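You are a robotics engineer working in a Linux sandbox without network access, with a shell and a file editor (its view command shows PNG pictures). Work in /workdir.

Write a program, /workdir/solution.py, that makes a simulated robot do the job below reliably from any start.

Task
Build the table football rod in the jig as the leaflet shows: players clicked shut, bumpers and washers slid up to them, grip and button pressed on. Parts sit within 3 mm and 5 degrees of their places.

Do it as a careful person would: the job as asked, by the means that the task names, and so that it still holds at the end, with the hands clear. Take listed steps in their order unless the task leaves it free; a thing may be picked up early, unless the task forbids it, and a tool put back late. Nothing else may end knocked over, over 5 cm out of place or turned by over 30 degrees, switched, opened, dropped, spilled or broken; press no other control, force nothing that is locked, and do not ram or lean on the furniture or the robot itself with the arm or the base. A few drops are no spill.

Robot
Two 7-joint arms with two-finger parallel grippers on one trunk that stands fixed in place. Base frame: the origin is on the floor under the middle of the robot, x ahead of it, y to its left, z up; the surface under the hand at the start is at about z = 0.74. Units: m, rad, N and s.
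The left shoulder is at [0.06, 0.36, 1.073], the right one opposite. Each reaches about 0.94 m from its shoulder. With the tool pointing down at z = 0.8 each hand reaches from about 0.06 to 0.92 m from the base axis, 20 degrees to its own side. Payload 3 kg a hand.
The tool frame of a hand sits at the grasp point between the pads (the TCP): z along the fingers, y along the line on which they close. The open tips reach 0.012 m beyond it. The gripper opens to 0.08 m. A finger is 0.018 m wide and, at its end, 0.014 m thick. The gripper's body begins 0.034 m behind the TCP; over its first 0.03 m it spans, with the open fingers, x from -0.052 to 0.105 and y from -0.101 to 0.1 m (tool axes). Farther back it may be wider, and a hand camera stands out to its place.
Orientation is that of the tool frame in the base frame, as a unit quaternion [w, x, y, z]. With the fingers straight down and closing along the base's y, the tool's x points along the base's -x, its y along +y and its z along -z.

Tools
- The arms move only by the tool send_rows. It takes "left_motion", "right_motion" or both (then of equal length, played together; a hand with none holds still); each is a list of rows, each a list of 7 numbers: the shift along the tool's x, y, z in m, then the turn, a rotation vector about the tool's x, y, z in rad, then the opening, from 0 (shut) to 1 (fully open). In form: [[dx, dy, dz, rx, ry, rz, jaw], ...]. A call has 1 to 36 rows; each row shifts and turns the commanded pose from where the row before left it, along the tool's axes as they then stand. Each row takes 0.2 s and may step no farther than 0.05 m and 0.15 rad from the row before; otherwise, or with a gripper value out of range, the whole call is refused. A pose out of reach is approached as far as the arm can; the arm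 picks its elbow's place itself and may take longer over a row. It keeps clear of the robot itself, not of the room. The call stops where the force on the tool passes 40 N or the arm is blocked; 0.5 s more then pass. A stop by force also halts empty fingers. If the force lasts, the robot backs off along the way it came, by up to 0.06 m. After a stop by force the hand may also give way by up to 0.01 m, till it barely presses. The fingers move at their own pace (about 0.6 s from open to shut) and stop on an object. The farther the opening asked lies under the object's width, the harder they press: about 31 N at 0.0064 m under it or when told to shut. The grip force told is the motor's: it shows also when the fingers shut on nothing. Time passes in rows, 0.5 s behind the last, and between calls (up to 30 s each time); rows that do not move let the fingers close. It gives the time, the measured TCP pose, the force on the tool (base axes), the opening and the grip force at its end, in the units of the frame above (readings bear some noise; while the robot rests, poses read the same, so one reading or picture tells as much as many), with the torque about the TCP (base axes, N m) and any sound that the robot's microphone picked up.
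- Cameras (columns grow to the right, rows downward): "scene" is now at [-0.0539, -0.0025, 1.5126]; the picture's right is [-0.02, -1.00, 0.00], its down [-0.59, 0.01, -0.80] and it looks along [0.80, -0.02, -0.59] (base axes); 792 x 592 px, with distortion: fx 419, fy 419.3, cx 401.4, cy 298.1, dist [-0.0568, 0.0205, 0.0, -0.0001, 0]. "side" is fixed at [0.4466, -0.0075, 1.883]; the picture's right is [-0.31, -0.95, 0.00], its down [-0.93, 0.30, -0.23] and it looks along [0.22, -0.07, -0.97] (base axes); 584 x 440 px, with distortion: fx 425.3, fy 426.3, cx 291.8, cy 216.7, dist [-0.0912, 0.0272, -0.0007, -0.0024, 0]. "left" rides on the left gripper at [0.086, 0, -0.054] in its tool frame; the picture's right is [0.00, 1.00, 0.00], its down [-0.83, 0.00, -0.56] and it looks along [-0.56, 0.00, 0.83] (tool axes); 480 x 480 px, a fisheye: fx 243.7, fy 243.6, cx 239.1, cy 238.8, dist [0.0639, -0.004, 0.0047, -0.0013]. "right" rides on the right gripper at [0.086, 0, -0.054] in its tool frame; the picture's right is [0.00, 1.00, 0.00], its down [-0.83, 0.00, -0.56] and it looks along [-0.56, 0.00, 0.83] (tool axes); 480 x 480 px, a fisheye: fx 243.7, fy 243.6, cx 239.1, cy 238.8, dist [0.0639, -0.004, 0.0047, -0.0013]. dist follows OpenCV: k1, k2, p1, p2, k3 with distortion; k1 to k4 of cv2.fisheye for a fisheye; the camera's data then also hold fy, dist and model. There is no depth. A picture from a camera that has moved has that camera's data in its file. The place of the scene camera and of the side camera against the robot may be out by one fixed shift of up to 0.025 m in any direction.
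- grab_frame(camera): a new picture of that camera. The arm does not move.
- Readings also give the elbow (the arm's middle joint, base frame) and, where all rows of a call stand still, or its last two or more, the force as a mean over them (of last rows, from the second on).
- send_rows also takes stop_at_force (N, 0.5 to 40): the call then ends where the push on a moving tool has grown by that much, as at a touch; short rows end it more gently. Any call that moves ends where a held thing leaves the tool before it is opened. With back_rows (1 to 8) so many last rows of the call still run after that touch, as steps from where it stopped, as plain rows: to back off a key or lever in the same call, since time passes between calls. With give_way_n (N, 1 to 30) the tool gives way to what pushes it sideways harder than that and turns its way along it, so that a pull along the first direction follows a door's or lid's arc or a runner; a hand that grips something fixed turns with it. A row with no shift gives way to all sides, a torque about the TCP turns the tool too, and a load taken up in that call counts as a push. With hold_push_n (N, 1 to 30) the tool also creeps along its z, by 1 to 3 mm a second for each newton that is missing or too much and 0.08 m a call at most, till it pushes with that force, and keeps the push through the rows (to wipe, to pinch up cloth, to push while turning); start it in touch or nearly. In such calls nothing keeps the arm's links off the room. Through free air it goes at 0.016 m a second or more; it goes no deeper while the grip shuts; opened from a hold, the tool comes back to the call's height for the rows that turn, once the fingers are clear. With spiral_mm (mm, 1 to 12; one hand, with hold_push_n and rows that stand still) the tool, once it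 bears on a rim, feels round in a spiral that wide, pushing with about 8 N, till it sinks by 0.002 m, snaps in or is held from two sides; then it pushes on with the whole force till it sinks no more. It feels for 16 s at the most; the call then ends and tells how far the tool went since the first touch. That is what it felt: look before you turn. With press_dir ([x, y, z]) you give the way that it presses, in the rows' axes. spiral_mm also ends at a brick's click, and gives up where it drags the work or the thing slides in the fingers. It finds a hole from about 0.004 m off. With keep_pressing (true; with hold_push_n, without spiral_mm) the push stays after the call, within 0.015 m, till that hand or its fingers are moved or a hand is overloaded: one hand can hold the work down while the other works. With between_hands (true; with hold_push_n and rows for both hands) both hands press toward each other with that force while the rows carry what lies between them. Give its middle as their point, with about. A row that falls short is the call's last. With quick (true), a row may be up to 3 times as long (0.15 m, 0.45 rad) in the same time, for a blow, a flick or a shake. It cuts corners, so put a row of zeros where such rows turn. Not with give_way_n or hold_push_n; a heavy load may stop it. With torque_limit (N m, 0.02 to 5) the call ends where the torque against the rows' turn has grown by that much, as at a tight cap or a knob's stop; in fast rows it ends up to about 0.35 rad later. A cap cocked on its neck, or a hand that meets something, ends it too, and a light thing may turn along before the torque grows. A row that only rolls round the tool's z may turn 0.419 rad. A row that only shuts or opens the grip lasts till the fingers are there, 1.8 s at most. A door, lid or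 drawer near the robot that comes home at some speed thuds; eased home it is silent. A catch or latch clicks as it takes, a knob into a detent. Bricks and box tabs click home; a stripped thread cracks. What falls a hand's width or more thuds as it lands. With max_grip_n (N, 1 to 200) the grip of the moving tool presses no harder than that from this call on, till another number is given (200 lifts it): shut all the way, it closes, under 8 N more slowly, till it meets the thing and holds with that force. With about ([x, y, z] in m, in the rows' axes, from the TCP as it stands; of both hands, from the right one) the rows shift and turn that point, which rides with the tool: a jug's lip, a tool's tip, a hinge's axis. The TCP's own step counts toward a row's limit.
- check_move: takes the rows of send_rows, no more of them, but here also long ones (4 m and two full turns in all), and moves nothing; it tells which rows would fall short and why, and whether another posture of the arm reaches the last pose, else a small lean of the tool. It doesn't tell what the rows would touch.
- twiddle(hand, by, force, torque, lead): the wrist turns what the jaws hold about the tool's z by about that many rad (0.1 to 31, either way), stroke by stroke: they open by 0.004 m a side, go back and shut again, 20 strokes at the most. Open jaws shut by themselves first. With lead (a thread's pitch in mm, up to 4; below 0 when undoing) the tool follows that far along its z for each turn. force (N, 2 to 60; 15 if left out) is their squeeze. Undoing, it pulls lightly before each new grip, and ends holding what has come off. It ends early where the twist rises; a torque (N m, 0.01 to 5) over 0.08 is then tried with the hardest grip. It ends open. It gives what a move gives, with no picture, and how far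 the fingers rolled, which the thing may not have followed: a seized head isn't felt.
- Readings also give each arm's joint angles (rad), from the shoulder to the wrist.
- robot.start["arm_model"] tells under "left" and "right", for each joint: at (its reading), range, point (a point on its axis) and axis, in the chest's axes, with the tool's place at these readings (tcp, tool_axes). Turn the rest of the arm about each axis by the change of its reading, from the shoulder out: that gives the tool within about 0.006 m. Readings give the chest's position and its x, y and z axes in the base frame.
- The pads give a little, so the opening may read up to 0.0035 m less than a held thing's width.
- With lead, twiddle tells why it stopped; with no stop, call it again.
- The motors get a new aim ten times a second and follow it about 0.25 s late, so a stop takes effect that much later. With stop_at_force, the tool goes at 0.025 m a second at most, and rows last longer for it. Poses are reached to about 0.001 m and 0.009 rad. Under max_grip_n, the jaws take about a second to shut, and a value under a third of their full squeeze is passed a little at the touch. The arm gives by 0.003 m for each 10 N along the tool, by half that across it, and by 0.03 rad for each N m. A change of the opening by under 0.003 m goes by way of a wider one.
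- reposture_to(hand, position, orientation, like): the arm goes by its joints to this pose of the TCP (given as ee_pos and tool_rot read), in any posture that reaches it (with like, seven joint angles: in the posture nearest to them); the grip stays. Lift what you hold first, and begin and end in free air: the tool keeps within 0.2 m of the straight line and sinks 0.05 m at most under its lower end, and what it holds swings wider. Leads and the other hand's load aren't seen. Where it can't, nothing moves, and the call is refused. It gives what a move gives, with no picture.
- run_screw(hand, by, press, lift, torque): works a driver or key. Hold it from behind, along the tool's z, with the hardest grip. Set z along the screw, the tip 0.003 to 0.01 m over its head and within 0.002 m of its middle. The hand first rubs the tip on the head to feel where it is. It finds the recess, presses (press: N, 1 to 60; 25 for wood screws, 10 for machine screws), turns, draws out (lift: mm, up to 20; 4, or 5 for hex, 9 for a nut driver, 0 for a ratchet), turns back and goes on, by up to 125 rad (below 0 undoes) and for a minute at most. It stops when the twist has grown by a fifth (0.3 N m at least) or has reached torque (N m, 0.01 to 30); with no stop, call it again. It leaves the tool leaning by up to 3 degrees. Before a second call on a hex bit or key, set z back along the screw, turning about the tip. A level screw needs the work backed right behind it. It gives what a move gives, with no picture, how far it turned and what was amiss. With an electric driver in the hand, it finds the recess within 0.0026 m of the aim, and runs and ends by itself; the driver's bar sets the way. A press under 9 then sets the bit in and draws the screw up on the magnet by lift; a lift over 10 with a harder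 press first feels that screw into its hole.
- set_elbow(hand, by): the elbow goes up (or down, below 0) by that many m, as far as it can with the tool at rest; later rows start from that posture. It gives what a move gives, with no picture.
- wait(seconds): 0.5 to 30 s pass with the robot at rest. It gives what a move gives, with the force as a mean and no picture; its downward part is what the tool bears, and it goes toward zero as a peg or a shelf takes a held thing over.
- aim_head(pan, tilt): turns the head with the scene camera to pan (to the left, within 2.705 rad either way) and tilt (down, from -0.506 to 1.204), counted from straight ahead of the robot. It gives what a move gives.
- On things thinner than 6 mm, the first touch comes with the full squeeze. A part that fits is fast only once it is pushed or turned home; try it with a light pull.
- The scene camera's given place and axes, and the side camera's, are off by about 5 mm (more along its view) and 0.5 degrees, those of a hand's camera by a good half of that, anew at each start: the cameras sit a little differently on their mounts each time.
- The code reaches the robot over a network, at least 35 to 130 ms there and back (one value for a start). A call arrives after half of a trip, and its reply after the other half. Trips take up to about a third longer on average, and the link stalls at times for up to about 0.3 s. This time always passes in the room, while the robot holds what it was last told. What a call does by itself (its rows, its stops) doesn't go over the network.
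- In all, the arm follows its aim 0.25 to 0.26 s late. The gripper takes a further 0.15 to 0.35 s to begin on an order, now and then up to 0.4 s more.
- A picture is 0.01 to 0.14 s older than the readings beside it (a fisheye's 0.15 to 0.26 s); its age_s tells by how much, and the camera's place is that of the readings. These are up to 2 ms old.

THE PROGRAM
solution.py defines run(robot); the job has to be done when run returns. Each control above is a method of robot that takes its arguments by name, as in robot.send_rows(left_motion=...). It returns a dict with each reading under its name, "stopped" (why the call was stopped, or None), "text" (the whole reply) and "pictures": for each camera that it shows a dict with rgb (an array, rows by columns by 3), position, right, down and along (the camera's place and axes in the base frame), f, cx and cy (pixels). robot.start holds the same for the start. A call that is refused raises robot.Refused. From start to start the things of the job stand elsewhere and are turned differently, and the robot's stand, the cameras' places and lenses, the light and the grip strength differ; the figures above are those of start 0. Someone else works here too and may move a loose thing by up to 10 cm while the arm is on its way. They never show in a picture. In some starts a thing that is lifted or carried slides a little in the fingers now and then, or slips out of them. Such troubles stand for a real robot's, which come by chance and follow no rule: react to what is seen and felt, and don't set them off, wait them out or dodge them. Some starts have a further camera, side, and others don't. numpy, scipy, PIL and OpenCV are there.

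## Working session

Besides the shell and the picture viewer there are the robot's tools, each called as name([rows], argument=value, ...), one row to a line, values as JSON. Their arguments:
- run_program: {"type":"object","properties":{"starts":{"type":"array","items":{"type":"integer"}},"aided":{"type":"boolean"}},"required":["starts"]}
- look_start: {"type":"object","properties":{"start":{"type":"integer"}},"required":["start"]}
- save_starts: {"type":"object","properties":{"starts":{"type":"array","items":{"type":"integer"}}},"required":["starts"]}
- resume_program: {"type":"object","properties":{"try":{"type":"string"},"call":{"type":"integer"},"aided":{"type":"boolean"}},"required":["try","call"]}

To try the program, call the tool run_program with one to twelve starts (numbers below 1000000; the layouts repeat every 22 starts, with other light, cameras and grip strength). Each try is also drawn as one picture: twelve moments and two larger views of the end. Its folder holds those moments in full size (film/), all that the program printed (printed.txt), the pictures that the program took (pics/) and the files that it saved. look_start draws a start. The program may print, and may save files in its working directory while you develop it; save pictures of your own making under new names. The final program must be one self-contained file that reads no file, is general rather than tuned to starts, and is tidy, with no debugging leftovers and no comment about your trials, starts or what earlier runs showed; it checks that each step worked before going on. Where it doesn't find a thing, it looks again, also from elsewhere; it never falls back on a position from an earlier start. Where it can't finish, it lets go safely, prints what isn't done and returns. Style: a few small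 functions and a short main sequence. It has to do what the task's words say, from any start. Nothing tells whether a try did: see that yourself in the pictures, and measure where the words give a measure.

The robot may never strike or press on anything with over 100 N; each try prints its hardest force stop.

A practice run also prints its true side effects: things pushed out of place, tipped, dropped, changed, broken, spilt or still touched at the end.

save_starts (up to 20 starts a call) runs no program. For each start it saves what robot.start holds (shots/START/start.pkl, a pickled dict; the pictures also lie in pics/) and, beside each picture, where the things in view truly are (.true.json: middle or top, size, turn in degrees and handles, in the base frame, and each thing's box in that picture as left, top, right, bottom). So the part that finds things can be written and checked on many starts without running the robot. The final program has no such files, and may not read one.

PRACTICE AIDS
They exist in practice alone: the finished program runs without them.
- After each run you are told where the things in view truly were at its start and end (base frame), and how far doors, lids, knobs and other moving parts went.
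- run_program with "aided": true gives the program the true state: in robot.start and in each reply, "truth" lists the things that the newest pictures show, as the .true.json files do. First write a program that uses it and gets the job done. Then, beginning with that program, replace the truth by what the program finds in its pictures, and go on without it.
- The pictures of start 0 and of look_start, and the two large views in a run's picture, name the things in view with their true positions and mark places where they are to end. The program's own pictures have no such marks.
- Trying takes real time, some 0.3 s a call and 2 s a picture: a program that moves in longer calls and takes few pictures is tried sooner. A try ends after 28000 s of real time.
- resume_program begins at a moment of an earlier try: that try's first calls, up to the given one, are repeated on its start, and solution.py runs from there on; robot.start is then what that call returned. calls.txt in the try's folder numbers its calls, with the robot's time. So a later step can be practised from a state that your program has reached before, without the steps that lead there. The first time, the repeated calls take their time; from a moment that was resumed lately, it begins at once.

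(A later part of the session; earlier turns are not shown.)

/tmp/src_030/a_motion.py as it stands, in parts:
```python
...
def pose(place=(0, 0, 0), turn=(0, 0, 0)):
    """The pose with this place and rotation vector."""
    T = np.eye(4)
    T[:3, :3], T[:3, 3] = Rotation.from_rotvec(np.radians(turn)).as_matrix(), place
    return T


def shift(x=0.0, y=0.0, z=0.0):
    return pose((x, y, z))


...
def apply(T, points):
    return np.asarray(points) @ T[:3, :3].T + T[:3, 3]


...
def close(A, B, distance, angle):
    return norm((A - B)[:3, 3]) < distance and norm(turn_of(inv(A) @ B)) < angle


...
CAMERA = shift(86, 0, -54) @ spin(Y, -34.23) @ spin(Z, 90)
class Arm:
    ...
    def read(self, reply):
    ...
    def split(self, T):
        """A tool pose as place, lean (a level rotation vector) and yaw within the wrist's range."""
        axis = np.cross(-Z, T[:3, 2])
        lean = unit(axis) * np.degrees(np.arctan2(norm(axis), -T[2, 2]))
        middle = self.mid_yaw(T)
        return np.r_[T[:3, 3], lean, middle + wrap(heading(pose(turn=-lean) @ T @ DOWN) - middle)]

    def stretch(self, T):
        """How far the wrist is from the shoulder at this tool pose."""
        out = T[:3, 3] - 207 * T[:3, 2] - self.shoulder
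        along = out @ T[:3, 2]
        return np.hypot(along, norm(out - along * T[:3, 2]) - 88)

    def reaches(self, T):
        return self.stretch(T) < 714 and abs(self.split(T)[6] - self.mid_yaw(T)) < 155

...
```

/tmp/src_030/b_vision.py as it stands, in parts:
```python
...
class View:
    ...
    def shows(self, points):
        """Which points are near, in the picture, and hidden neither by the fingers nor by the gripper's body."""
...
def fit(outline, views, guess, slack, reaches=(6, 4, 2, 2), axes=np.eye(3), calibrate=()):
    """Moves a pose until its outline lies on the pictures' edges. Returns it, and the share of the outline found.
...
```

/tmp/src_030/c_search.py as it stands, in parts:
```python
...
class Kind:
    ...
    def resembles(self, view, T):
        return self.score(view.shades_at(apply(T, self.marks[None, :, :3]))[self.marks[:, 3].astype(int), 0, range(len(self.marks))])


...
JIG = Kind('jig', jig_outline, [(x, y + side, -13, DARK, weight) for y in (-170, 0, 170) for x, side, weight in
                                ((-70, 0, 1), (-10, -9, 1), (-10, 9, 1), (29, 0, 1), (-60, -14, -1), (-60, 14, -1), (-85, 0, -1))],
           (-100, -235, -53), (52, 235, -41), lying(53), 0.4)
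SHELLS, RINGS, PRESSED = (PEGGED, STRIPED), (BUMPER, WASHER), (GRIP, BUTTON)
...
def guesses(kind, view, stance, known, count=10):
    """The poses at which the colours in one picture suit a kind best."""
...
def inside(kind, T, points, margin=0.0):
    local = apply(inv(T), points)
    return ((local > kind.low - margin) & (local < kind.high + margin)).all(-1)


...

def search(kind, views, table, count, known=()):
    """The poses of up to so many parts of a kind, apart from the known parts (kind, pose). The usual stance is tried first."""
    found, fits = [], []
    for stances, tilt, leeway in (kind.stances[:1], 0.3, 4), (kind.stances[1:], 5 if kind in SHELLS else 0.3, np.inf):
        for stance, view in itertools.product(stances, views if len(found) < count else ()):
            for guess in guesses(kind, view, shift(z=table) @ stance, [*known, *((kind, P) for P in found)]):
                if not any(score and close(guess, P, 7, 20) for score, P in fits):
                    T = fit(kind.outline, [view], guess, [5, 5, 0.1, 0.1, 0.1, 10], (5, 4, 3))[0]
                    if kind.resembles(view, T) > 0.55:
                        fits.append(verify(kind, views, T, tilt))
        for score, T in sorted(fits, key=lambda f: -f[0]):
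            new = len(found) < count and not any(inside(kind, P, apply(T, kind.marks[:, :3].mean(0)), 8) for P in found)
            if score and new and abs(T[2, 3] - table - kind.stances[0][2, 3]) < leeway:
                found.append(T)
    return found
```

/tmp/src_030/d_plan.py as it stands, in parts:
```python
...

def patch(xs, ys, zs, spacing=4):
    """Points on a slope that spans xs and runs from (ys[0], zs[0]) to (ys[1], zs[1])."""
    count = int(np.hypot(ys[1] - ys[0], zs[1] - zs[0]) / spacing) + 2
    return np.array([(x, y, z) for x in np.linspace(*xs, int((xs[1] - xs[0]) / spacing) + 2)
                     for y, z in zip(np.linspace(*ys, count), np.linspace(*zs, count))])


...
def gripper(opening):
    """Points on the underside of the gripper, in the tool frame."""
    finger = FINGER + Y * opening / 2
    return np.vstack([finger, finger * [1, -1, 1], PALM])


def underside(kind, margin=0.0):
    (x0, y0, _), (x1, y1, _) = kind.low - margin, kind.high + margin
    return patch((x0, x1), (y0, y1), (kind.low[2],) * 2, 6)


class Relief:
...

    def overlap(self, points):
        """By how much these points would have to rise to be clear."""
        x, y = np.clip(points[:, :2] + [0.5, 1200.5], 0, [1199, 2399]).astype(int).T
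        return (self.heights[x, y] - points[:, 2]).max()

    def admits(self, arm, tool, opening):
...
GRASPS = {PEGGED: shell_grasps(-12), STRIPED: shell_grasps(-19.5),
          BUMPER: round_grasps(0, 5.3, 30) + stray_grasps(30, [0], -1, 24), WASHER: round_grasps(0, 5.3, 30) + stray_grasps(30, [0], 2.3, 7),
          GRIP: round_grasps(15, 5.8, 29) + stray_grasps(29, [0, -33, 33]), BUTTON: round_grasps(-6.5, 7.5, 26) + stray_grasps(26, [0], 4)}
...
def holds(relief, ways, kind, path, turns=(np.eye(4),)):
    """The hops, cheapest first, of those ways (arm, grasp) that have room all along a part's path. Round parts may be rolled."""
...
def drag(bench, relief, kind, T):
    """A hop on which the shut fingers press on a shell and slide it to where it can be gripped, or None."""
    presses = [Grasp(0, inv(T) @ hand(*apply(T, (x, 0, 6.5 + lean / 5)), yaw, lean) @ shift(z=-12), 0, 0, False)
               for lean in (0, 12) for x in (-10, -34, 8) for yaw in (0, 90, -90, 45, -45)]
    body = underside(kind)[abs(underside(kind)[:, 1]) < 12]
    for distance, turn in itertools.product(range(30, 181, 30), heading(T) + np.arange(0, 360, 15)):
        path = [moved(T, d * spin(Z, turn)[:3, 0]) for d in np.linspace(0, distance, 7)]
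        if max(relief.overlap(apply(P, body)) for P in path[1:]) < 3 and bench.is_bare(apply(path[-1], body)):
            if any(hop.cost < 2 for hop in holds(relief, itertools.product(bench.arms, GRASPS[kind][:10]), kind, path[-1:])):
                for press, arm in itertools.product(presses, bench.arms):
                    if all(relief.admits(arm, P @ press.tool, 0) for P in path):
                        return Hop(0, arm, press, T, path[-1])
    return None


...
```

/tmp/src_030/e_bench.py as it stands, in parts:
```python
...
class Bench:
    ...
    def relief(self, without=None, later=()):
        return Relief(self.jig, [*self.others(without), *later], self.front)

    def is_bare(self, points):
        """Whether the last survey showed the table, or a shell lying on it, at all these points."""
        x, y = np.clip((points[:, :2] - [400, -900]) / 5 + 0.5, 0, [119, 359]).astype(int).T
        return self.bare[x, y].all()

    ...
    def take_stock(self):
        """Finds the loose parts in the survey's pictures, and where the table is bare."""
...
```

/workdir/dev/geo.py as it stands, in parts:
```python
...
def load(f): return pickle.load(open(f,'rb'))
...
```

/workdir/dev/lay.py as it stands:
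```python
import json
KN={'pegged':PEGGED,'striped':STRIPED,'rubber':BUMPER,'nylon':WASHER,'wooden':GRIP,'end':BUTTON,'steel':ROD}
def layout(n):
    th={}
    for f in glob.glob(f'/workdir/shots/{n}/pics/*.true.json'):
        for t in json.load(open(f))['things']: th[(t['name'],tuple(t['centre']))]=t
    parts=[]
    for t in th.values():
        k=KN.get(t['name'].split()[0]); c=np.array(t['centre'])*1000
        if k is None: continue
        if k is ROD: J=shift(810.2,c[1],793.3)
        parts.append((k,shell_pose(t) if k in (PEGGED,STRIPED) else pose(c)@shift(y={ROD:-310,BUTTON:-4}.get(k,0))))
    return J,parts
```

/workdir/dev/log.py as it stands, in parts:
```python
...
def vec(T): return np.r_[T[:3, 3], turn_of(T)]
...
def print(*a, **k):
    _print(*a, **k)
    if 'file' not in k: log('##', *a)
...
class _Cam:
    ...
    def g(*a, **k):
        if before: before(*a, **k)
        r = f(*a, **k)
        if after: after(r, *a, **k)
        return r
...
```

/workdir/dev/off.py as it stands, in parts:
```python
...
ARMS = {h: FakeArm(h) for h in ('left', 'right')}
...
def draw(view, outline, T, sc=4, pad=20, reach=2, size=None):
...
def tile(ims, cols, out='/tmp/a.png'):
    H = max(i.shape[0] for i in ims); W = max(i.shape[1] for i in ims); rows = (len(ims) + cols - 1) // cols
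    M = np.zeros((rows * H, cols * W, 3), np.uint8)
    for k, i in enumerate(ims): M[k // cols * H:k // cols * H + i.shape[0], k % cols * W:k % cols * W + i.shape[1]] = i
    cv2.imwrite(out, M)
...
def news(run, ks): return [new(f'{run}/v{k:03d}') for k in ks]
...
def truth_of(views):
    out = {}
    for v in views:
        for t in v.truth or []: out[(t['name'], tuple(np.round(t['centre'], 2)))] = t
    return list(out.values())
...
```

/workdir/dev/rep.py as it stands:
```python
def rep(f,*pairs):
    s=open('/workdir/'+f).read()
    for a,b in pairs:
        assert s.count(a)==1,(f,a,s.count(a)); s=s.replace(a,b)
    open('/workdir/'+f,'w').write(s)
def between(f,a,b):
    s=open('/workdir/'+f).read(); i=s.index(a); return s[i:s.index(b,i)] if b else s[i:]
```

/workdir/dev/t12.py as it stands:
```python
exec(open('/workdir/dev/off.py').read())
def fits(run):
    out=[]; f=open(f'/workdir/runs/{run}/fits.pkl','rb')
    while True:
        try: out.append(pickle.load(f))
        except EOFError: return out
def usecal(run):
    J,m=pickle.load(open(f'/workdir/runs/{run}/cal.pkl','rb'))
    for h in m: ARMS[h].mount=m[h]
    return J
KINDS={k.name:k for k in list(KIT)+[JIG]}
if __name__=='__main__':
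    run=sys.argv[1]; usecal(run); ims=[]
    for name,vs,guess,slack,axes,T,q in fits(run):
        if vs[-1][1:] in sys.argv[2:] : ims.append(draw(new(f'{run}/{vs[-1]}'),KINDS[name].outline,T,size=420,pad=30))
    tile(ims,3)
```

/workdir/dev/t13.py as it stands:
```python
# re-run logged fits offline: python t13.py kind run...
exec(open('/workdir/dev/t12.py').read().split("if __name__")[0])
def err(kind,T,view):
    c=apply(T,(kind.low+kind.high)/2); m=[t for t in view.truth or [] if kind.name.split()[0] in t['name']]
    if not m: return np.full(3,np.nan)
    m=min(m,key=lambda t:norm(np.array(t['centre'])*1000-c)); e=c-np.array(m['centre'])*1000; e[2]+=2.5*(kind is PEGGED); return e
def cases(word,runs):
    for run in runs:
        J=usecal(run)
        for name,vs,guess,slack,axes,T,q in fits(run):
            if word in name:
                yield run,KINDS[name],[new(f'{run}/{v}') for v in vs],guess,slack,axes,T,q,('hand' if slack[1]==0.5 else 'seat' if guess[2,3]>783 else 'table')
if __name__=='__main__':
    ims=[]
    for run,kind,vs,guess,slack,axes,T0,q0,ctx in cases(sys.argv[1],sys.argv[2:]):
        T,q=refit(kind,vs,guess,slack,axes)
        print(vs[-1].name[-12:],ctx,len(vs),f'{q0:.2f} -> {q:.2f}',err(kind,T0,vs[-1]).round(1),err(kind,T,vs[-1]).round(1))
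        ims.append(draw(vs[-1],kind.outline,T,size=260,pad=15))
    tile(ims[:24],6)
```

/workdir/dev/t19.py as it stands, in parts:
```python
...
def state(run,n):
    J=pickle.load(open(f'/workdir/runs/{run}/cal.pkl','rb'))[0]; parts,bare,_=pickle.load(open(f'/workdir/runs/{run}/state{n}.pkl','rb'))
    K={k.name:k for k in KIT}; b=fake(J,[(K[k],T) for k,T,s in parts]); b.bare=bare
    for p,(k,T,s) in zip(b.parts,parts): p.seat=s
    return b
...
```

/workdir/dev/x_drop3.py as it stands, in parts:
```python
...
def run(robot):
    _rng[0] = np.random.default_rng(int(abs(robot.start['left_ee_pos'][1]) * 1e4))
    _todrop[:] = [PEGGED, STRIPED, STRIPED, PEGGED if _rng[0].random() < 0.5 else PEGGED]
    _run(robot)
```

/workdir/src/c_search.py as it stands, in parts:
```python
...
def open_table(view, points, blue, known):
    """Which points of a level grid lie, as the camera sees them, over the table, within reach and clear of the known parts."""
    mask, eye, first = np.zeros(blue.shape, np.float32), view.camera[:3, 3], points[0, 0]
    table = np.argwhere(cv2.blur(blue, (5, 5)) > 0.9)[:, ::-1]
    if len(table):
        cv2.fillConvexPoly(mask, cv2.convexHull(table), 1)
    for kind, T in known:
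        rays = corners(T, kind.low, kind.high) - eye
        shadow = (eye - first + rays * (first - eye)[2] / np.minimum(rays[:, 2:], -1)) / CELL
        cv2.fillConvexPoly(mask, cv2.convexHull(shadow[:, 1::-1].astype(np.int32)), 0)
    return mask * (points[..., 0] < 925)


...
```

```bash
cd /workdir && grep -n "^==\|^##\|state\|search str\|hop\|^jig" runs/030_start3/log.txt | cut -c1-190 | head -48; echo;  grep -n "^==\|^##\|state\|search [ps]\|hop\|^jig" runs/030_start5/log.txt | cut -c1-190 | head -40; head -12 runs/030_start11/log.txt | cut -c1-250
```

```text
1:== survey (call 0, real 0s) [  3 -26   5 142   2  64   6] [ 18  14   5 109  -1  56  23]
4:  search stripe v000 4 3 / 3 [ 671. -593.  747.  -72.] [ 655. -411.  747.   28.] [ 828. -466.  747.  -43.]
10:jig [ 810.  -129.7  793.5    0.     0.     0. ] [ 0.5 -2.7 -4.3 -0.7 -0.1 -0.1] [ 2.6 -1.6 -1.3 -0.1  0.1 -0.2]
11:== right pegged shell (call 28, real 84s) [-19  17   0 107   0  56 -19] [   9   63   26   61  -30   57 -143]
14:  hop right last cost 2.0 open 50 [581. 133. 754.   0.  -0.   0.  82.] -> [ 798. -300.  794.    0.    0.   -0.  180.]
22:== middle pegged shell (call 55, real 142s) [ -20   55   36   76  -33   59 -160] [-15  17  -4 107   1  56 -20]
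25:  hop left via cost 7.1 open 50 [791. 196. 754.  -0.  -0.   0. -46.] -> [ 643.  120.  754.    0.    0.   -0. -180.]
27:## inject drop pegged shell row 5 of 22 left [729.2 164.7 782.5]
28:## middle pegged shell: injected drop
29:  state0
31:  search stripe v021 8 3 / 3 [ 671. -592.  748.  -72.] [ 826. -465.  748.  -43.] [ 654. -410.  748.   29.]
39:  hop left via cost 6.7 open 50 [753. 181. 754.  -0.  -0.   0. -70.] -> [ 643.  120.  754.    0.    0.   -0. -180.]
41:## inject drop pegged shell row 4 of 19 left [705.4 156.4 785.3]
42:## middle pegged shell: injected drop
43:  state1
45:  search stripe v031 4 2 / 3 [ 655. -411.  747.   28.] [ 671. -593.  746.  -72.]
52:  search stripe v031 12 3 / 3 [ 671. -592.  748.  -72.] [ 655. -411.  748.   28.] [ 826. -465.  749.  -43.]
60:  hop left via cost 4.5 open 50 [734. 171. 758.  -8.   1.   0.  94.] -> [643. 120. 754.   0.  -0.   0.   0.]
69:  hop right last cost 0.6 open 50 [644. 120. 754.   0.  -0.   0.   0.] -> [ 798. -130.  794.    0.    0.   -0.    0.]
77:== left pegged shell (call 173, real 638s) [11 58 10 62 -9 61 21] [-20  17   2 107  -1  56 -18]
80:  hop left last cost 2.6 open 50 [710. 354. 756.   4. -11.   0.  21.] -> [795.  40. 796.   0. -12.   0.   0.]
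88:== room for the rod (call 202, real 676s) [-22  17   3 107  -1  56 -18] [ 22  56   3  66 -10  47  30]
91:  hop right via cost 4.9 open 50 [ 813. -452.  754.   -0.   -0.    0.  -43.] -> [ 755. -540.  754.    0.   -0.    0.   90.]
93:## inject drop striped shell row 11 of 22 right [ 768.8 -520.2  782.3]
94:## room for the rod: injected drop
95:  state2
96:  search stripe v058 4 3 / 3 [ 655. -411.  747.   28.] [ 671. -593.  746.  -72.] [ 796. -492.  746.   32.]
102:== rod (call 226, real 728s) [-24  23  14  99  -6  59  -8] [10 25  8 95 -4 61 19]
105:  hop right last cost 2.4 open 50 [ 777. -504.  756.    6.  -10.    0.   32.] -> [ 788. -130.  809.    0.  -12.    0.    0.]
116:== right striped shell (call 250, real 769s) [-29  47  25  92 -29  27 -81] [  7  52   9  86 -35  21 -49]
119:  hop right last cost 0.0 open 50 [ 638. -420.  754.    0.   -0.    0.   28.] -> [ 791. -300.  807.    0.    0.   -0.    0.]
121:## inject drop striped shell row 1 of 11 right [ 714.4 -359.   817. ]
122:## right striped shell: injected drop
123:  state3
124:  search stripe v068 8 3 / 3 [ 671. -592.  748.  -72.] [ 654. -410.  748.   28.] [ 795. -492.  749.   32.]
131:  hop right last cost 0.0 open 50 [ 637. -419.  754.    0.   -0.    0.   28.] -> [ 791. -300.  807.    0.    0.   -0.    0.]
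139:== middle striped shell (call 307, real 897s) [ 1 47  5 78 -4 57  7] [-26  17   7 107  -2  56 -18]
142:  hop right last cost 0.0 open 50 [ 665. -574.  754.   -0.   -0.    0.  -72.] -> [ 790. -130.  807.    0.    0.   -0.    0.]
150:== left striped shell (call 333, real 937s) [14 55  6 64 -5 62 20] [-26  17   7 107  -2  56 -18]
153:  hop right last cost 4.4 open 50 [ 777. -504.  756.    6.  -10.    0.   32.] -> [788.  40. 809.   0. -12.   0.   0.]
156:## left striped shell: stopped in row 10 (right hand): the force on the tool passed its limit at 44 N (the readings are from after the stop); the commanded pose is now the measured one
157:  state4
162:  search stripe v088 4 1 / 1 [ 800. -493.  747.   24.]
169:  hop right last cost 4.4 open 50 [ 780. -502.  756.    5.  -11.    0.   24.] -> [788.  40. 809.   0. -12.   0.   0.]
180:## left striped shell: a player does not shut
181:  state5
190:== right striped shell (call 428, real 1215s) [-10  16  -9 109   3  55 -20] [ 23  58   3  65 -10  46  30]
192:## right striped shell: a striped shell has come off

1:== survey (call 0, real 0s) [  5 -26   4 156   2  50   8] [ 24  -5   5 131   1  54  28]
3:  search pegged v000 4 3 / 3 [764. 284. 746. -56.] [602. 352. 746. 112.] [ 618.  125.  746. -124.]
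4:  search stripe v000 4 3 / 3 [ 794. -520.  746.  -84.] [ 657. -596.  745.  -50.] [ 664. -434.  746.    3.]
10:jig [ 810.2 -129.6  793.3   -0.    -0.     0. ] [ 1.3 -0.8 -0.6 -0.3  0.1  0. ] [ 1.9 -2.4 -6.5 -0.  -0.2  0.3]
11:== right pegged shell (call 28, real 85s) [-18  17  -1 107   0  56 -19] [  12   63   20   60  -24   57 -146]
14:  hop right last cost 0.0 open 50 [625. 136. 754.  -0.   0.   0. 236.] -> [ 798. -300.  794.   -0.   -0.    0.    0.]
16:## inject drop pegged shell row 21 of 35 right [ 756.9 -196.5  834. ]
17:## right pegged shell: injected drop
18:  state0
19:  search pegged v016 8 3 / 3 [602. 352. 746. 112.] [764. 285. 746. -56.] [ 791. -157.  782.   58.]
20:  search stripe v016 8 3 / 3 [ 657. -596.  747.  -50.] [ 664. -434.  747.    3.] [ 794. -520.  747.  -84.]
28:  hop right via cost 10.8 open 44 [ 772. -186.  779.   15.   -8.    0.   58.] -> [ 575. -206.  754.   -0.    0.    0.  -90.]
30:## inject drop pegged shell row 6 of 26 right [ 696.5 -194.2  817.2]
31:## right pegged shell: injected drop
32:  state1
33:  search pegged v026 4 3 / 3 [764. 284. 746. -56.] [601. 352. 746. 112.] [ 807. -223.  764.   20.]
34:  search stripe v026 4 3 / 3 [ 795. -520.  745.  -84.] [ 658. -596.  746.  -50.] [ 664. -434.  746.    3.]
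42:  hop left via cost 6.5 open 50 [757. 295. 754.   0.   0.  -0. -57.] -> [643. 120. 754.   0.  -0.   0.   0.]
51:  hop right last cost 0.0 open 50 [643. 120. 754.  -0.   0.   0.  -0.] -> [ 798. -300.  794.   -0.   -0.    0.    0.]
59:== middle pegged shell (call 130, real 408s) [ 6 50 -1 76  1 55  4] [ -8  17 -11 107   4  56 -21]
62:  hop left via cost 7.9 open 50 [606. 341. 754.   0.   0.  -0. -68.] -> [ 643.  120.  754.    0.    0.   -0. -180.]
71:  hop right last cost 0.6 open 50 [642. 120. 754.   0.  -0.   0.  -0.] -> [ 798. -130.  794.   -0.   -0.    0.    0.]
79:== left pegged shell (call 180, real 489s) [15 58  4 61 -4 63 18] [-16  17  -3 107   1  56 -19]
80:## left pegged shell: there is no room to handle the pegged shell
81:  state2
82:  search pegged v046 8 1 / 1 [ 806. -223.  763.   20.]
83:  search stripe v046 8 3 / 3 [ 657. -596.  746.  -50.] [ 664. -434.  747.    3.] [ 793. -520.  747.  -84.]
90:## left pegged shell: there is no room to handle the pegged shell
91:  state3
92:  search pegged v055 4 1 / 1 [ 807. -223.  764.   20.]
93:  search stripe v055 4 3 / 3 [ 794. -520.  745.  -84.] [ 658. -596.  746.  -50.] [ 664. -434.  746.    3.]
99:## left pegged shell: there is no room to handle the pegged shell
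100:  state4
101:  search pegged v059 8 1 / 1 [ 811. -299.  786.   -0.]
102:  search stripe v059 8 3 / 3 [ 658. -596.  746.  -50.] [ 664. -434.  746.    3.] [ 794. -520.  747.  -84.]
110:  hop right last cost 5.5 open 50 [ 794. -299.  796.    0.  -24.    0.   -0.] -> [793.  40. 797.   0. -24.   0.   0.]
118:== room for the rod (call 248, real 772s) [ 38  61 -12  64  -4  36  37] [-22  17   3 107  -1  56 -19]
121:  hop right via cost 4.3 open 50 [ 791. -500.  754.   -0.    0.    0.  -84.] -> [ 726. -480.  754.    0.   -0.    0.    0.]
123:## inject drop striped shell row 3 of 16 right [ 762.3 -491.   781. ]
124:## room for the rod: injected drop
== survey (call 0, real 0s) [  8 -25   5 143   3  62  12] [ 28  -2   5 133   0  49  33]
  search jig v000 4 1 / 1 [ 810. -299.  789.   -0.]
   q l [ 43.  80. -16.  27.  -3.  61.  61.] ['left hand out of reach, approached as far as the arm can: row 4 (row 4: the arm is stretched; short by 0.004 m and 0.07 rad)']
   c21 t40 l [ 755.  -134.5  848.3] w80.0 F [-0.5  0.4 -0.6] {} out of reach 
## survey: out of reach
  state0
  search jig v010 8 1 / 1 [ 810. -129.  789.   -0.]
  search pegged v010 8 3 / 3 [783. 197. 747. -68.] [560.  89. 748.  96.] [ 609.  333.  747. -151.]
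  search stripe v010 8 3 / 3 [ 704. -423.  746.   40.] [ 734. -542.  746.   -3.] [ 841. -496.  746. -103.]
  search rod v010 8 1 / 1 [ 904. -440.  777.    0.]
  search grip v010 8 1 / 1 [ 640. -100.  763.    0.]
  search bumper v010 8 2 / 2 [ 638. -264.  763.   -0.] [638.   5. 763.  -0.]
```

```bash
cd /workdir && cat dev/t19.py | head -40; cat dev/t26.py; cat dev/rep.py; ls runs | cut -c1-3 | uniq -c | tr '\n' ' '; df -h /workdir | tail -1
```

```text
# a logged bench state: python t19.py run n
exec(open('/workdir/dev/t10.py').read().split("if __name__")[0])
def state(run,n):
    J=pickle.load(open(f'/workdir/runs/{run}/cal.pkl','rb'))[0]; parts,bare,_=pickle.load(open(f'/workdir/runs/{run}/state{n}.pkl','rb'))
    K={k.name:k for k in KIT}; b=fake(J,[(K[k],T) for k,T,s in parts]); b.bare=bare
    for p,(k,T,s) in zip(b.parts,parts): p.seat=s
    return b
def picture(b,later=()):
    h=b.relief(None,later).heights[500:1000,450:1950]; im=cv2.applyColorMap(np.clip((h-738)*3.5,0,255).astype(np.uint8),cv2.COLORMAP_TURBO)
    bare=cv2.resize(b.bare.astype(np.uint8),None,fx=5,fy=5,interpolation=0)[100:600,150:1650]; im[(bare==0)&(h<742)]=90
    return im[::-1,::-1]
if __name__=='__main__':
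    ims=[]
    for a in sys.argv[1:]:
        run,n=a.split(':'); b=state(run,n); ims.append(cv2.resize(picture(b),None,fx=.7,fy=.7))
        print(a,*[(p.kind.name[:3],np.r_[p.pose[:3,3],heading(p.pose)].round()) for p in b.parts if p.seat is None and p.kind in SHELLS+(ROD,)])
    tile(ims,1)
# scores of verified candidates, true and false
exec(open('/workdir/dev/t13.py').read().split("if __name__=='__main__':\n    ims")[0])
from multiprocessing import Pool
def one(a):
    global verify
    run,k,n=a; J=usecal(run); views=news(run,range(k,k+n)); out=[]; tr=type('V',(),{'truth':truth_of(views)})
    v0=verify
    def v(kind,vs,g,t):
        s,T=v0(kind,vs,g,t)
        if s: out.append((kind.name,s,norm(err(kind,T,tr)),T[:3,3].round(),run))
        return s,T
    verify=v
    b=Bench.__new__(Bench); b.arms=b.right,b.left=ARMS['right'],ARMS['left']; b.jig=J; b.parts=[]; b.views=views
    b.take_stock(); verify=v0
    print(run,len(b.parts),' '.join(f'{p.kind.name[:2]}{norm(err(p.kind,p.pose,tr)):.0f}' for p in b.parts),flush=True)
    return out
runs=[(d[14:],0,4) for d in sorted(glob.glob('/workdir/runs/025_*')+glob.glob('/workdir/runs/027_*'))]
with Pool(2) as P: R=sum(P.map(one,runs,1),[])
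pickle.dump(R,open('/tmp/scores.pkl','wb'))
for k in KIT:
    good=sorted(round(s,2) for n,s,e,T,r in R if n==k.name and e<4); bad=sorted([(round(s,2),round(e)) for n,s,e,T,r in R if n==k.name and not e<4])[::-1]
    print(k.name,len(good),np.percentile(good,[0,5,25,50]),len(bad),[(float(a),b) for a,b in bad[:10]])
def rep(f,*pairs):
    s=open('/workdir/'+f).read()
    for a,b in pairs:
        assert s.count(a)==1,(f,a,s.count(a)); s=s.replace(a,b)
    open('/workdir/'+f,'w').write(s)
def between(f,a,b):
    s=open('/workdir/'+f).read(); i=s.index(a); return s[i:s.index(b,i)] if b else s[i:]
      1 002       1 004       1 005       1 006       1 007       1 008       1 009       1 010       1 011       1 012       1 013       6 014       1 015       3 016       3 017       3 018       4 019       8 020       1 021       4 022       1 023       1 024      12 025       4 026       4 027       5 028       6 029       5 030 /dev/vda        252G  5.9G   76G   8% /
```

```bash
cd /workdir && cat dev/t13.py | head -30; sed -n 1,25p dev/t10.py | cut -c1-200; grep -H "search jig" runs/*/log.txt | awk -F: '{print $1}' | uniq -c | awk '$1>1'; grep -h "search jig" runs/0{25,26,27,28,29,30}*/log.txt | cut -c1-60 | sort | uniq -c
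```

```text
# re-run logged fits offline: python t13.py kind run...
exec(open('/workdir/dev/t12.py').read().split("if __name__")[0])
def err(kind,T,view):
    c=apply(T,(kind.low+kind.high)/2); m=[t for t in view.truth or [] if kind.name.split()[0] in t['name']]
    if not m: return np.full(3,np.nan)
    m=min(m,key=lambda t:norm(np.array(t['centre'])*1000-c)); e=c-np.array(m['centre'])*1000; e[2]+=2.5*(kind is PEGGED); return e
def cases(word,runs):
    for run in runs:
        J=usecal(run)
        for name,vs,guess,slack,axes,T,q in fits(run):
            if word in name:
                yield run,KINDS[name],[new(f'{run}/{v}') for v in vs],guess,slack,axes,T,q,('hand' if slack[1]==0.5 else 'seat' if guess[2,3]>783 else 'table')
if __name__=='__main__':
    ims=[]
    for run,kind,vs,guess,slack,axes,T0,q0,ctx in cases(sys.argv[1],sys.argv[2:]):
        T,q=refit(kind,vs,guess,slack,axes)
        print(vs[-1].name[-12:],ctx,len(vs),f'{q0:.2f} -> {q:.2f}',err(kind,T0,vs[-1]).round(1),err(kind,T,vs[-1]).round(1))
        ims.append(draw(vs[-1],kind.outline,T,size=260,pad=15))
    tile(ims[:24],6)
exec(open('/workdir/dev/off.py').read()); exec(open('/workdir/dev/lay.py').read())
import time
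def fake(J,parts):
    b=Bench.__new__(Bench); b.arms=b.right,b.left=ARMS['right'],ARMS['left']; b.jig=J; b.parts=[Part(*p) for p in parts]
    x,y=np.mgrid[400:1000:5,-900:900:5]; b.front=535; b.bare=(x>542)&(abs(y-J[1,3])<590); return b
def desc(h,last): return f"{h.arm.name[0].upper() if last else h.arm.name[0]}{'D' if not h.grasp.width else ''}{h.cost:.0f}"+('' if last else f'>{h.end[0,3]:.0f},{h.end[1,3]:.0f},{heading(h.end):.0f}'
def sim(b):
    out=[]
    for what,f,*a in leaflet(b):
        if f is seat_rod:
            r=b.loose(ROD)[0]; out.append('rod'+str([int(norm(turn_of(rod_grasp(b,x,r)@spin(Z,-90*x.side)@DOWN))) for x in b.arms])); r.pose=rod_seat(b); r.seat=r.pose; continue
        if f is clear_rod_ends:
            later=[(ROD,rod_seat(b))]+[(STRIPED,raised(s,-13)) for s in a[0]]
            for p in b.loose(STRIPED):
                for _ in range(4):
                    h,last=route(b,p,a[0][1:2],later)
                    if not last: out.append('st:'+desc(h,last)); p.pose=h.end
            continue
        if what.startswith('last'): continue
        path=[a[1]] if f is seat_shell else [a[1]@shift(y=-a[2]),a[1]]
        p=handiest(b,a[0],path); s=''
        for _ in range(5):
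            h,last=route(b,p,path); s+=desc(h,last)+' '; p.pose=h.end
            if last: break
        p.pose=a[1]; p.seat=a[1]; s+='' if f is seat_shell else 'f'+fork(b,p).arm.name[0]; out.append(s.strip())
      2 runs/030_start11/log.txt
      1   search jig v000 4 1 / 1 [ 806. -131.  795.    0.]
      1   search jig v000 4 1 / 1 [ 806. -131.  796.    0.]
      1   search jig v000 4 1 / 1 [ 807. -131.  802.    0.]
      1   search jig v000 4 1 / 1 [ 808. -134.  796.   -0.]
      1   search jig v000 4 1 / 1 [ 808. -180.  795.   -0.]
      1   search jig v000 4 1 / 1 [ 808. -183.  796.   -0.]
      1   search jig v000 4 1 / 1 [ 809. -130.  793.    0.]
      2   search jig v000 4 1 / 1 [ 809. -130.  795.    0.]
      1   search jig v000 4 1 / 1 [ 809. -130.  796.    0.]
      1   search jig v000 4 1 / 1 [ 809. -131.  793.    0.]
      1   search jig v000 4 1 / 1 [ 809. -131.  794.   -0.]
      1   search jig v000 4 1 / 1 [ 809. -132.  792.   -0.]
      1   search jig v000 4 1 / 1 [ 809. -132.  794.    0.]
      1   search jig v000 4 1 / 1 [ 809. -132.  796.   -0.]
      1   search jig v000 4 1 / 1 [ 809. -132.  797.   -0.]
      1   search jig v000 4 1 / 1 [ 810. -130.  794.   -0.]
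      1   search jig v000 4 1 / 1 [ 810. -131.  789.   -0.]
      1   search jig v000 4 1 / 1 [ 810. -181.  797.    0.]
      1   search jig v000 4 1 / 1 [ 810. -299.  789.   -0.]
      1   search jig v000 4 1 / 1 [ 811. -130.  792.    0.]
      2   search jig v000 4 1 / 1 [ 811. -131.  792.   -0.]
      1   search jig v000 4 1 / 1 [ 811. -133.  787.    0.]
      1   search jig v000 4 1 / 1 [ 813. -177.  791.    0.]
      2   search jig v000 4 1 / 1 [ 813. -178.  791.    0.]
      1   search jig v000 4 1 / 1 [ 816. -132.  788.    0.]
      1   search jig v000 4 1 / 1 [807.  69. 792.   0.]
      3   search jig v000 4 1 / 1 [808.  69. 795.  -0.]
      1   search jig v000 4 1 / 1 [810.  71. 791.   0.]
      1   search jig v000 4 1 / 1 [810. -80. 795.   0.]
      1   search jig v000 4 1 / 1 [812. -83. 789.  -0.]
      1   search jig v000 4 1 / 1 [814.  71. 787.  -0.]
      1   search jig v010 8 1 / 1 [ 810. -129.  789.   -0.]
```

```bash
cd /workdir && cat dev/off.py | head -40; sed -n 1,14p dev/t12.py | cut -c1-220
cat > dev/t32.py <<'E'
# jig search scores: python t32.py run...
exec(open('/workdir/dev/t13.py').read().split("if __name__=='__main__':\n    ims")[0])
from multiprocessing import Pool
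def one(run):
    global verify
    J=usecal(run); views=news(run,range(4)); out=[]; v0=verify
    for a in ARMS.values(): a.mount=CAMERA
    def v(kind,vs,g,t):
        s,T=v0(kind,vs,g,t); _,q=fit(kind.outline,vs,T,[.1]*6,(2,))
        out.append(f"[{T[1,3]-J[1,3]:.0f} s{s:.2f} q{q:.2f} "+','.join(f'{kind.resembles(w,T):.2f}' for w in vs if w.shows(T[:3,3]))+']')
        return s,T
    verify=v; F=search(JIG,views,740,1); verify=v0
    return f'{run} {F[0][1,3]-J[1,3]:.0f} '+' '.join(out)
with Pool(2) as P: print(*P.map(one,sys.argv[1:],1),sep='\n')
E
OMP_NUM_THREADS=1 python dev/t32.py 030_start11 030_start10 030_start3 $(ls runs | grep ^025) | cut -c1-330
```

```text
# offline helpers
import sys, pickle, glob, numpy as np, cv2
np.set_printoptions(precision=2, suppress=True, linewidth=170)
for f in sorted(glob.glob('/workdir/src/[a-f]_*.py')): exec(compile(open(f).read(), f, 'exec'))
class FakeArm(Arm):
    def __init__(self, name):
        self.name, self.mount, self.robot, self.load = name, CAMERA, self, None
        self.missed = []; self.side = 1 if name == 'left' else -1; self.shoulder = np.array([60, 360 * self.side, 1073.])
    def grab_frame(self, camera): return {'pictures': {camera: self.pic}}
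ARMS = {h: FakeArm(h) for h in ('left', 'right')}
def mkview(pic, rd, h):
    a = ARMS[h]; a.pic = pic; w, x, y, z = rd[h + '_tool_rot']
    a.pose = pose(1000 * np.array(rd[h + '_ee_pos']), np.degrees(Rotation.from_quat([x, y, z, w]).as_rotvec())); a.width = rd[h + '_width'] * 1000
    v = View(a); v.truth = pic.get('truth'); return v
def old(f, h):
    p = pickle.load(open('/workdir/runs/' + f + '.pkl', 'rb')); v = mkview(p, p, h); v.name = f; return v
def olds(pat, h): return [old(f[14:-4], h) for f in sorted(glob.glob('/workdir/runs/' + pat + '.pkl'))]
def vec(T): return np.r_[T[:3, 3], turn_of(T)]
def draw(view, outline, T, sc=4, pad=20, reach=2, size=None):
    P, uv, n, c = view.edges(outline, T)
    if not len(P): return np.zeros((10, 10, 3), np.uint8)
    m, ok = view.misses(uv, n, c, reach)
    lo = np.maximum(uv.min(0) - pad, 0).astype(int); hi = np.minimum(uv.max(0) + pad, 479).astype(int)
    if size: sc = size / max(hi - lo)
    im = cv2.resize(view.rgb[lo[1]:hi[1], lo[0]:hi[0], ::-1].astype(np.uint8), None, fx=sc, fy=sc, interpolation=cv2.INTER_CUBIC)
    for u, k, o in zip(uv, m, ok):
        cv2.circle(im, tuple(((u - lo + .5) * sc - .5).round().astype(int)), 1, (0, 255, 0) if o and abs(k) < 1 else (0, 255, 255) if o else (255, 0, 255), -1)
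    cv2.putText(im, getattr(view, 'name', '')[-14:], (2, 12), 0, 0.45, (255, 255, 255), 1)
    return im
def tile(ims, cols, out='/tmp/a.png'):
    H = max(i.shape[0] for i in ims); W = max(i.shape[1] for i in ims); rows = (len(ims) + cols - 1) // cols
    M = np.zeros((rows * H, cols * W, 3), np.uint8)
    for k, i in enumerate(ims): M[k // cols * H:k // cols * H + i.shape[0], k % cols * W:k % cols * W + i.shape[1]] = i
    cv2.imwrite(out, M)
def cal0():
    for a in ARMS.values(): a.mount = CAMERA
    vs = olds('007_start0/rn?', 'right') + olds('007_start0/ln?', 'left')
    return fit(jig_outline, vs, shift(810, -130, 793), [10, 10, 10, .02, .02, 2], (12, 9, 6, 4, 3, 2, 2, 2), calibrate=list(ARMS.values()))[0]
def new(f):
    p = pickle.load(open('/workdir/runs/' + f + '.pkl', 'rb')); p['rgb'] = cv2.imdecode(p['rgb'], 1)
exec(open('/workdir/dev/off.py').read())
def fits(run):
    out=[]; f=open(f'/workdir/runs/{run}/fits.pkl','rb')
    while True:
        try: out.append(pickle.load(f))
        except EOFError: return out
def usecal(run):
    J,m=pickle.load(open(f'/workdir/runs/{run}/cal.pkl','rb'))
    for h in m: ARMS[h].mount=m[h]
    return J
KINDS={k.name:k for k in list(KIT)+[JIG]}
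if __name__=='__main__':
    run=sys.argv[1]; usecal(run); ims=[]
    for name,vs,guess,slack,axes,T,q in fits(run):
030_start11 -170 [0 s1.96 q0.98 0.89,0.48] [0 s0.00 q0.35 0.94,0.41] [0 s1.97 q0.98 0.89,0.48] [-170 s1.48 q0.67 0.71,0.27] [-170 s0.00 q0.23 0.62,0.31] [171 s1.30 q0.66 0.54,0.48]
030_start10 -1 [-1 s1.74 q0.75 0.89,0.23] [-0 s0.00 q0.39 1.00,0.40] [-1 s1.74 q0.75 0.89,0.23] [3 s0.00 q0.21 0.60] [0 s0.00 q0.24 0.66,0.29] [-171 s0.00 q0.23 0.75,0.33] [-7 s0.00 q0.18 0.65] [-171 s1.27 q0.63 0.54,0.33] [171 s1.06 q0.44 0.52,0.30] [620 s0.00 q0.08 0.51,0.17]
030_start3 -1 [-1 s1.77 q0.66 1.00,0.46] [-1 s0.00 q0.39 0.83,0.47] [-1 s1.77 q0.65 1.00,0.46] [-1 s1.77 q0.67 1.00,0.46] [-7 s0.00 q0.15 0.70] [4 s0.00 q0.18 0.67] [-170 s1.38 q0.62 0.67,0.33] [168 s1.28 q0.51 0.67,0.46] [-7 s0.00 q0.15 0.70] [612 s0.00 q0.11 0.37,0.36] [612 s0.00 q0.08 0.52,0.36] [633 s0.00 q0.10 0.59,0.03]
025_start29 -1 [-1 s1.82 q0.78 0.99] [-1 s0.00 q0.38 0.96,0.50] [-1 s1.83 q0.78 1.00] [-1 s0.00 q0.31 0.71] [4 s0.00 q0.18 0.74] [-6 s0.00 q0.18 0.76] [2 s0.00 q0.20 0.52] [732 s0.00 q0.15 0.67] [692 s0.00 q0.05 0.53] [763 s0.00 q0.11 0.77] [718 s0.00 q0.10 0.57] [777 s0.00 q0.06 0.73] [780 s0.00 q0.05 0.65] [869 s0.00 q0.12 0.6
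025_start30 -2 [-2 s2.00 q0.90 1.00,0.44] [-2 s0.00 q0.36 0.99,0.48] [-2 s2.00 q0.90 1.00,0.44] [3 s0.00 q0.24 0.62] [-2 s2.00 q0.90 1.00,0.44] [-8 s0.00 q0.22 0.54] [613 s0.00 q0.10 0.52,0.28] [484 s0.00 q0.05 0.08,0.50]
025_start31 1 [-169 s1.35 q0.58 0.67,0.36] [1 s1.59 q0.77 0.67,0.72] [0 s0.00 q0.40 0.63,0.71] [-170 s0.00 q0.30 0.63,0.41] [-170 s0.00 q0.28 0.66,0.41] [1 s1.59 q0.77 0.67,0.72] [-169 s1.35 q0.58 0.67,0.36] [1 s1.59 q0.77 0.67,0.72] [594 s0.00 q0.09 0.56] [607 s0.00 q0.06 0.50] [612 s0.00 q0.08 0.60] [1 s1.59 q0.77 0.67,0.72] [
025_start32 -1 [-1 s1.78 q0.68 1.00,0.21] [1 s0.00 q0.35 0.95,0.40] [0 s0.00 q0.16 0.73] [12 s0.00 q0.12 0.54] [2 s0.00 q0.18 0.68,0.33] [2 s0.00 q0.17 0.39,0.02]
025_start33 -1 [-1 s1.81 q0.89 0.82,0.48] [-2 s0.00 q0.36 0.90,0.48] [-1 s1.82 q0.89 0.83,0.48] [-171 s1.47 q0.67 0.71,0.33] [-172 s0.00 q0.28 0.63,0.33] [169 s1.38 q0.63 0.65,0.48] [625 s0.00 q0.07 0.58]
025_start35 -2 [-2 s1.69 q0.72 0.88,0.22] [-4 s0.00 q0.37 0.84,0.49] [-8 s0.00 q0.20 0.72] [-2 s1.69 q0.72 0.88,0.22] [3 s0.00 q0.19 0.70] [-2 s1.69 q0.72 0.88,0.22] [-29 s0.00 q0.15 0.64] [-62 s0.00 q0.13 0.63] [-4 s0.00 q0.28 0.61,0.36] [-67 s0.00 q0.10 0.49] [629 s0.00 q0.05 0.41,0.13]
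025_start37 -4 [-4 s1.85 q0.80 0.96,0.44] [-4 s0.00 q0.36 0.93,0.35] [2 s0.00 q0.19 0.78] [-9 s0.00 q0.19 0.74] [-4 s1.84 q0.79 0.96,0.44] [-2 s0.00 q0.28 0.66] [27 s0.00 q0.13 0.41,0.24] [615 s0.00 q0.04 0.54,0.25]
025_start38 -3 [-3 s1.75 q0.78 0.92] [-0 s0.00 q0.35 0.96,0.37] [-3 s1.75 q0.78 0.92] [-3 s1.75 q0.78 0.92] [-0 s0.00 q0.22 0.53] [731 s0.00 q0.14 0.64] [768 s0.00 q0.08 0.88] [712 s0.00 q0.08 0.70] [760 s0.00 q0.03 0.78] [696 s0.00 q0.10 0.50] [546 s0.00 q0.07 0.00,0.56]
025_start39 0 [-170 s1.19 q0.54 0.51,0.55] [0 s1.77 q0.79 0.50,0.88] [-170 s0.00 q0.26 0.63,0.50] [1 s0.00 q0.37 0.62,0.82] [-170 s1.19 q0.54 0.51,0.55] [-170 s0.00 q0.20 0.53,0.44] [0 s1.77 q0.79 0.50,0.88] [-170 s1.19 q0.54 0.51,0.55] [0 s1.77 q0.79 0.50,0.88] [599 s0.00 q0.07 0.73] [617 s0.00 q0.09 0.55] [605 s0.00 q0.05 0.66
025_start40 -3 [-2 s1.83 q0.86 0.92] [-3 s1.53 q0.43 1.00,0.46] [-2 s0.00 q0.32 0.82,0.45] [-2 s1.84 q0.86 0.93] [-2 s1.83 q0.86 0.92] [-172 s1.38 q0.66 0.62,0.33] [621 s0.00 q0.08 0.46,-0.09]
025_start41 -3 [-3 s1.70 q0.72 0.88,0.57] [-4 s0.00 q0.38 0.91,0.54] [-6 s0.00 q0.20 0.72,0.16] [-2 s0.00 q0.34 0.86,0.43] [-3 s0.00 q0.27 0.41,0.34] [-3 s1.73 q0.72 0.90,0.57] [-173 s1.24 q0.62 0.54,0.33] [167 s1.24 q0.57 0.50,0.57] [2 s0.00 q0.22 0.62,0.17] [624 s0.00 q0.06 0.67] [627 s0.00 q0.05 0.60] [633 s0.00 q0.07 0.63] [
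025_start42 -3 [-3 s1.79 q0.74 0.95,0.30] [-3 s0.00 q0.31 0.79,0.39] [-5 s0.00 q0.35 0.88,0.40] [-3 s1.79 q0.73 0.95,0.30] [-3 s1.82 q0.74 0.97,0.29] [-6 s0.00 q0.15 0.65] [-173 s1.32 q0.59 0.64,0.32] [166 s1.21 q0.45 0.67,0.49] [638 s0.00 q0.07 0.50,-0.10]
```

```bash
cd /workdir && cat > /tmp/e.py <<'E'
exec(open('dev/rep.py').read())
rep('src/c_search.py',
(between('src/c_search.py','def search(',None),
'''def search(kind, views, table, count, known=()):
    """The poses of up to so many parts of a kind, apart from the known parts (kind, pose). The usual stance is tried first."""
    found, fits, twins = [], [], [T for other, T in known if other is kind]
    usual, unusual = kind.stances[:1], kind.stances[1:]
    for stances, tilt, leeway in (usual, 0.3, 4 if unusual else np.inf), (unusual, 5 if kind in SHELLS else 0.3, np.inf):
        for stance, view in itertools.product(stances, views if len(found) < count else ()):
            for guess in guesses(kind, view, shift(z=table) @ stance, [*known, *((kind, P) for P in found)]):
                if not any(score and close(guess, P, 7, 20) for score, P in fits):
                    T = fit(kind.outline, [view], guess, [5, 5, 0.1, 0.1, 0.1, 10], (5, 4, 3))[0]
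                    if kind.resembles(view, T) > 0.55:
                        fits.append(verify(kind, views, T, tilt))
        for score, T in sorted(fits, key=lambda f: -f[0]):
            new = not any(inside(kind, P, apply(T, kind.marks[:, :3].mean(0)), 8) for P in twins + found)
            if score and new and len(found) < count and abs(T[2, 3] - table - usual[0][2, 3]) < leeway:
                found.append(T)
    return found


'''))
rep('src/d_plan.py',
('''    def overlap(self, points):
        """By how much these points would have to rise to be clear."""
        x, y = np.clip(points[:, :2] + [0.5, 1200.5], 0, [1199, 2399]).astype(int).T
        return (self.heights[x, y] - points[:, 2]).max()
''','''    def depths(self, points):
        """By how much each of these points would have to rise to be clear."""
        x, y = np.clip(points[:, :2] + [0.5, 1200.5], 0, [1199, 2399]).astype(int).T
        return self.heights[x, y] - points[:, 2]

    def overlap(self, points):
        return self.depths(points).max()

    def covers(self, kind, T):
        """Whether a part lies under the rod, so that it cannot be lifted."""
        return self.overlap(apply(T, underside(kind, 3))) > HEADROOM
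'''),
('''

def patch(xs''','''HEADROOM = 42


def patch(xs'''),
('''        if max(relief.overlap(apply(P, body)) for P in path[1:]) < 3 and bench.is_bare(apply(path[-1], body)):
''','''        depths = np.array([relief.depths(apply(P, body)) for P in path[1:]])
        if (depths[depths < HEADROOM] < 3).all() and not relief.covers(kind, path[-1]) and bench.is_bare(apply(path[-1], body)):
'''),
('''    if last:
        return last, True
    takes = holds(now, ways, kind, [part.pose], turns)
''','''    if last and not then.covers(kind, part.pose):
        return last, True
    takes = not now.covers(kind, part.pose) and holds(now, ways, kind, [part.pose], turns)
'''))
E
python /tmp/e.py && sed -n 1,10p src/d_plan.py && export OMP_NUM_THREADS=1 && python dev/t32.py 030_start11 | cut -c1-100; python dev/t31.py 030_start10:1:37:4 030_start5:4:59:8 030_start5:1:26:4 030_start3:4:88:4
```

```text
# ---------------------------------------------------------------- room for the gripper

FIXTURES = [((-100, -235, -53), (52, 235, -41)), ((-189, -200, -53), (-151, 200, -45)), ((82, -272, -53), (108, 272, -41)),
            *(((82, y - 10, -53), (108, y + 10, -14)) for y in (-256, 256)), *(((-92, y - 19, -53), (41, y + 19, -13)) for y in (-170, 0, 170))]
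HEADROOM = 42


def patch(xs, ys, zs, spacing=4):
    """Points on a slope that spans xs and runs from (ys[0], zs[0]) to (ys[1], zs[1])."""
    count = int(np.hypot(ys[1] - ys[0], zs[1] - zs[0]) / spacing) + 2
030_start11 0 [0 s1.96 q0.98 0.89,0.48] [0 s0.00 q0.35 0.94,0.41] [0 s1.97 q0.98 0.89,0.48] [-170 s1
030_start10:1:37:4 13 19s pe1 pe1(tilt 12/163) st1 st1 st1 there is no room to handle the pegged shell
030_start5:4:59:8 13 56s pe3(tilt 6/163) st1 st0 st1 r12>655,120,0 L3
030_start5:1:26:4 13 21s pe1 pe1 pe3(tilt 15/163) st1 st1 st0 there is no room to handle the pegged shell
030_start3:4:88:4 13 9s st0
```

```bash
cd /workdir && cat > /tmp/v.py <<'E'
exec(open("/workdir/dev/t19.py").read().rsplit("if __name__",1)[0])
ims=[]
for a in sys.argv[1:]:
    run,n,k,c=a.split(':'); J,m=pickle.load(open(f'/workdir/runs/{run}/cal.pkl','rb'))
    for h in m: ARMS[h].mount=m[h]
    b=state(run,n); b.views=news(run,range(int(k),int(k)+int(c))); b.take_stock()
    for p in b.parts:
        if p.seat is None and p.kind in SHELLS and p.pose[2,3]>752:
            print(a,vec(p.pose),p.pose[:3,2],[t for t in truth_of(b.views) if 'pegged' in t['name'] and abs(t['centre'][0]-.78)<.03])
            pickle.dump((J,[(q.kind.name,q.pose,q.seat) for q in b.parts],b.bare),open(f'/tmp/st_{run}.pkl','wb'))
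            ims+=[draw(v,p.kind.outline,p.pose,size=450,pad=50) for v in b.views if v.shows(p.pose[:3,3])][:2]
            rel=b.relief(p)
            for arm in b.arms:
                print(arm.name,[(round(g.cost,1),round(rel.overlap(apply(p.pose@g.tool,gripper(g.opening))),1),round(arm.stretch(p.pose@g.tool)),arm.reaches(p.pose@g.tool)) for g in GRASPS[p.kind] if rel.overlap(apply(p.pose@g.tool,gripper(g.opening)))<2][:14])
tile(ims,3)
E
OMP_NUM_THREADS=1 python /tmp/v.py 030_start10:1:37:4 030_start5:1:26:4 | sed 's/np.float64//g; s/np.float32//g; s/np.//g' | cut -c1-700
```

```text
030_start10:1:37:4 [800.29  -4.05 761.11  11.55  -1.    -6.68] [-0.03 -0.2   0.98] [{'name': 'pegged player shell', 'centre': [0.788, -0.3, 0.789], 'size': [0.034, 0.126, 0.018], 'yaw': -90.0, 'tilt': 0, 'foot_top_z': [0.78, 0.798]}, {'name': 'pegged player shell', 'centre': [0.777, -0.001, 0.763], 'size': [0.034, 0.126, 0.018], 'yaw': 83.0, 'tilt': 163, 'foot_top_z': [0.749, 0.777]}]
right []
left []
030_start5:1:26:4 [ 807.26 -223.16  763.77   14.92    0.97   19.7 ] [ 0.06 -0.25  0.97] [{'name': 'pegged player shell', 'centre': [0.751, 0.304, 0.749], 'size': [0.034, 0.126, 0.018], 'yaw': -146.0, 'tilt': 0, 'foot_top_z': [0.74, 0.758]}, {'name': 'pegged player shell', 'centre': [0.785, -0.231, 0.763], 'size': [0.034, 0.126, 0.018], 'yaw': 110.0, 'tilt': 163, 'foot_top_z': [0.749, 0.777]}]
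right []
left []
```

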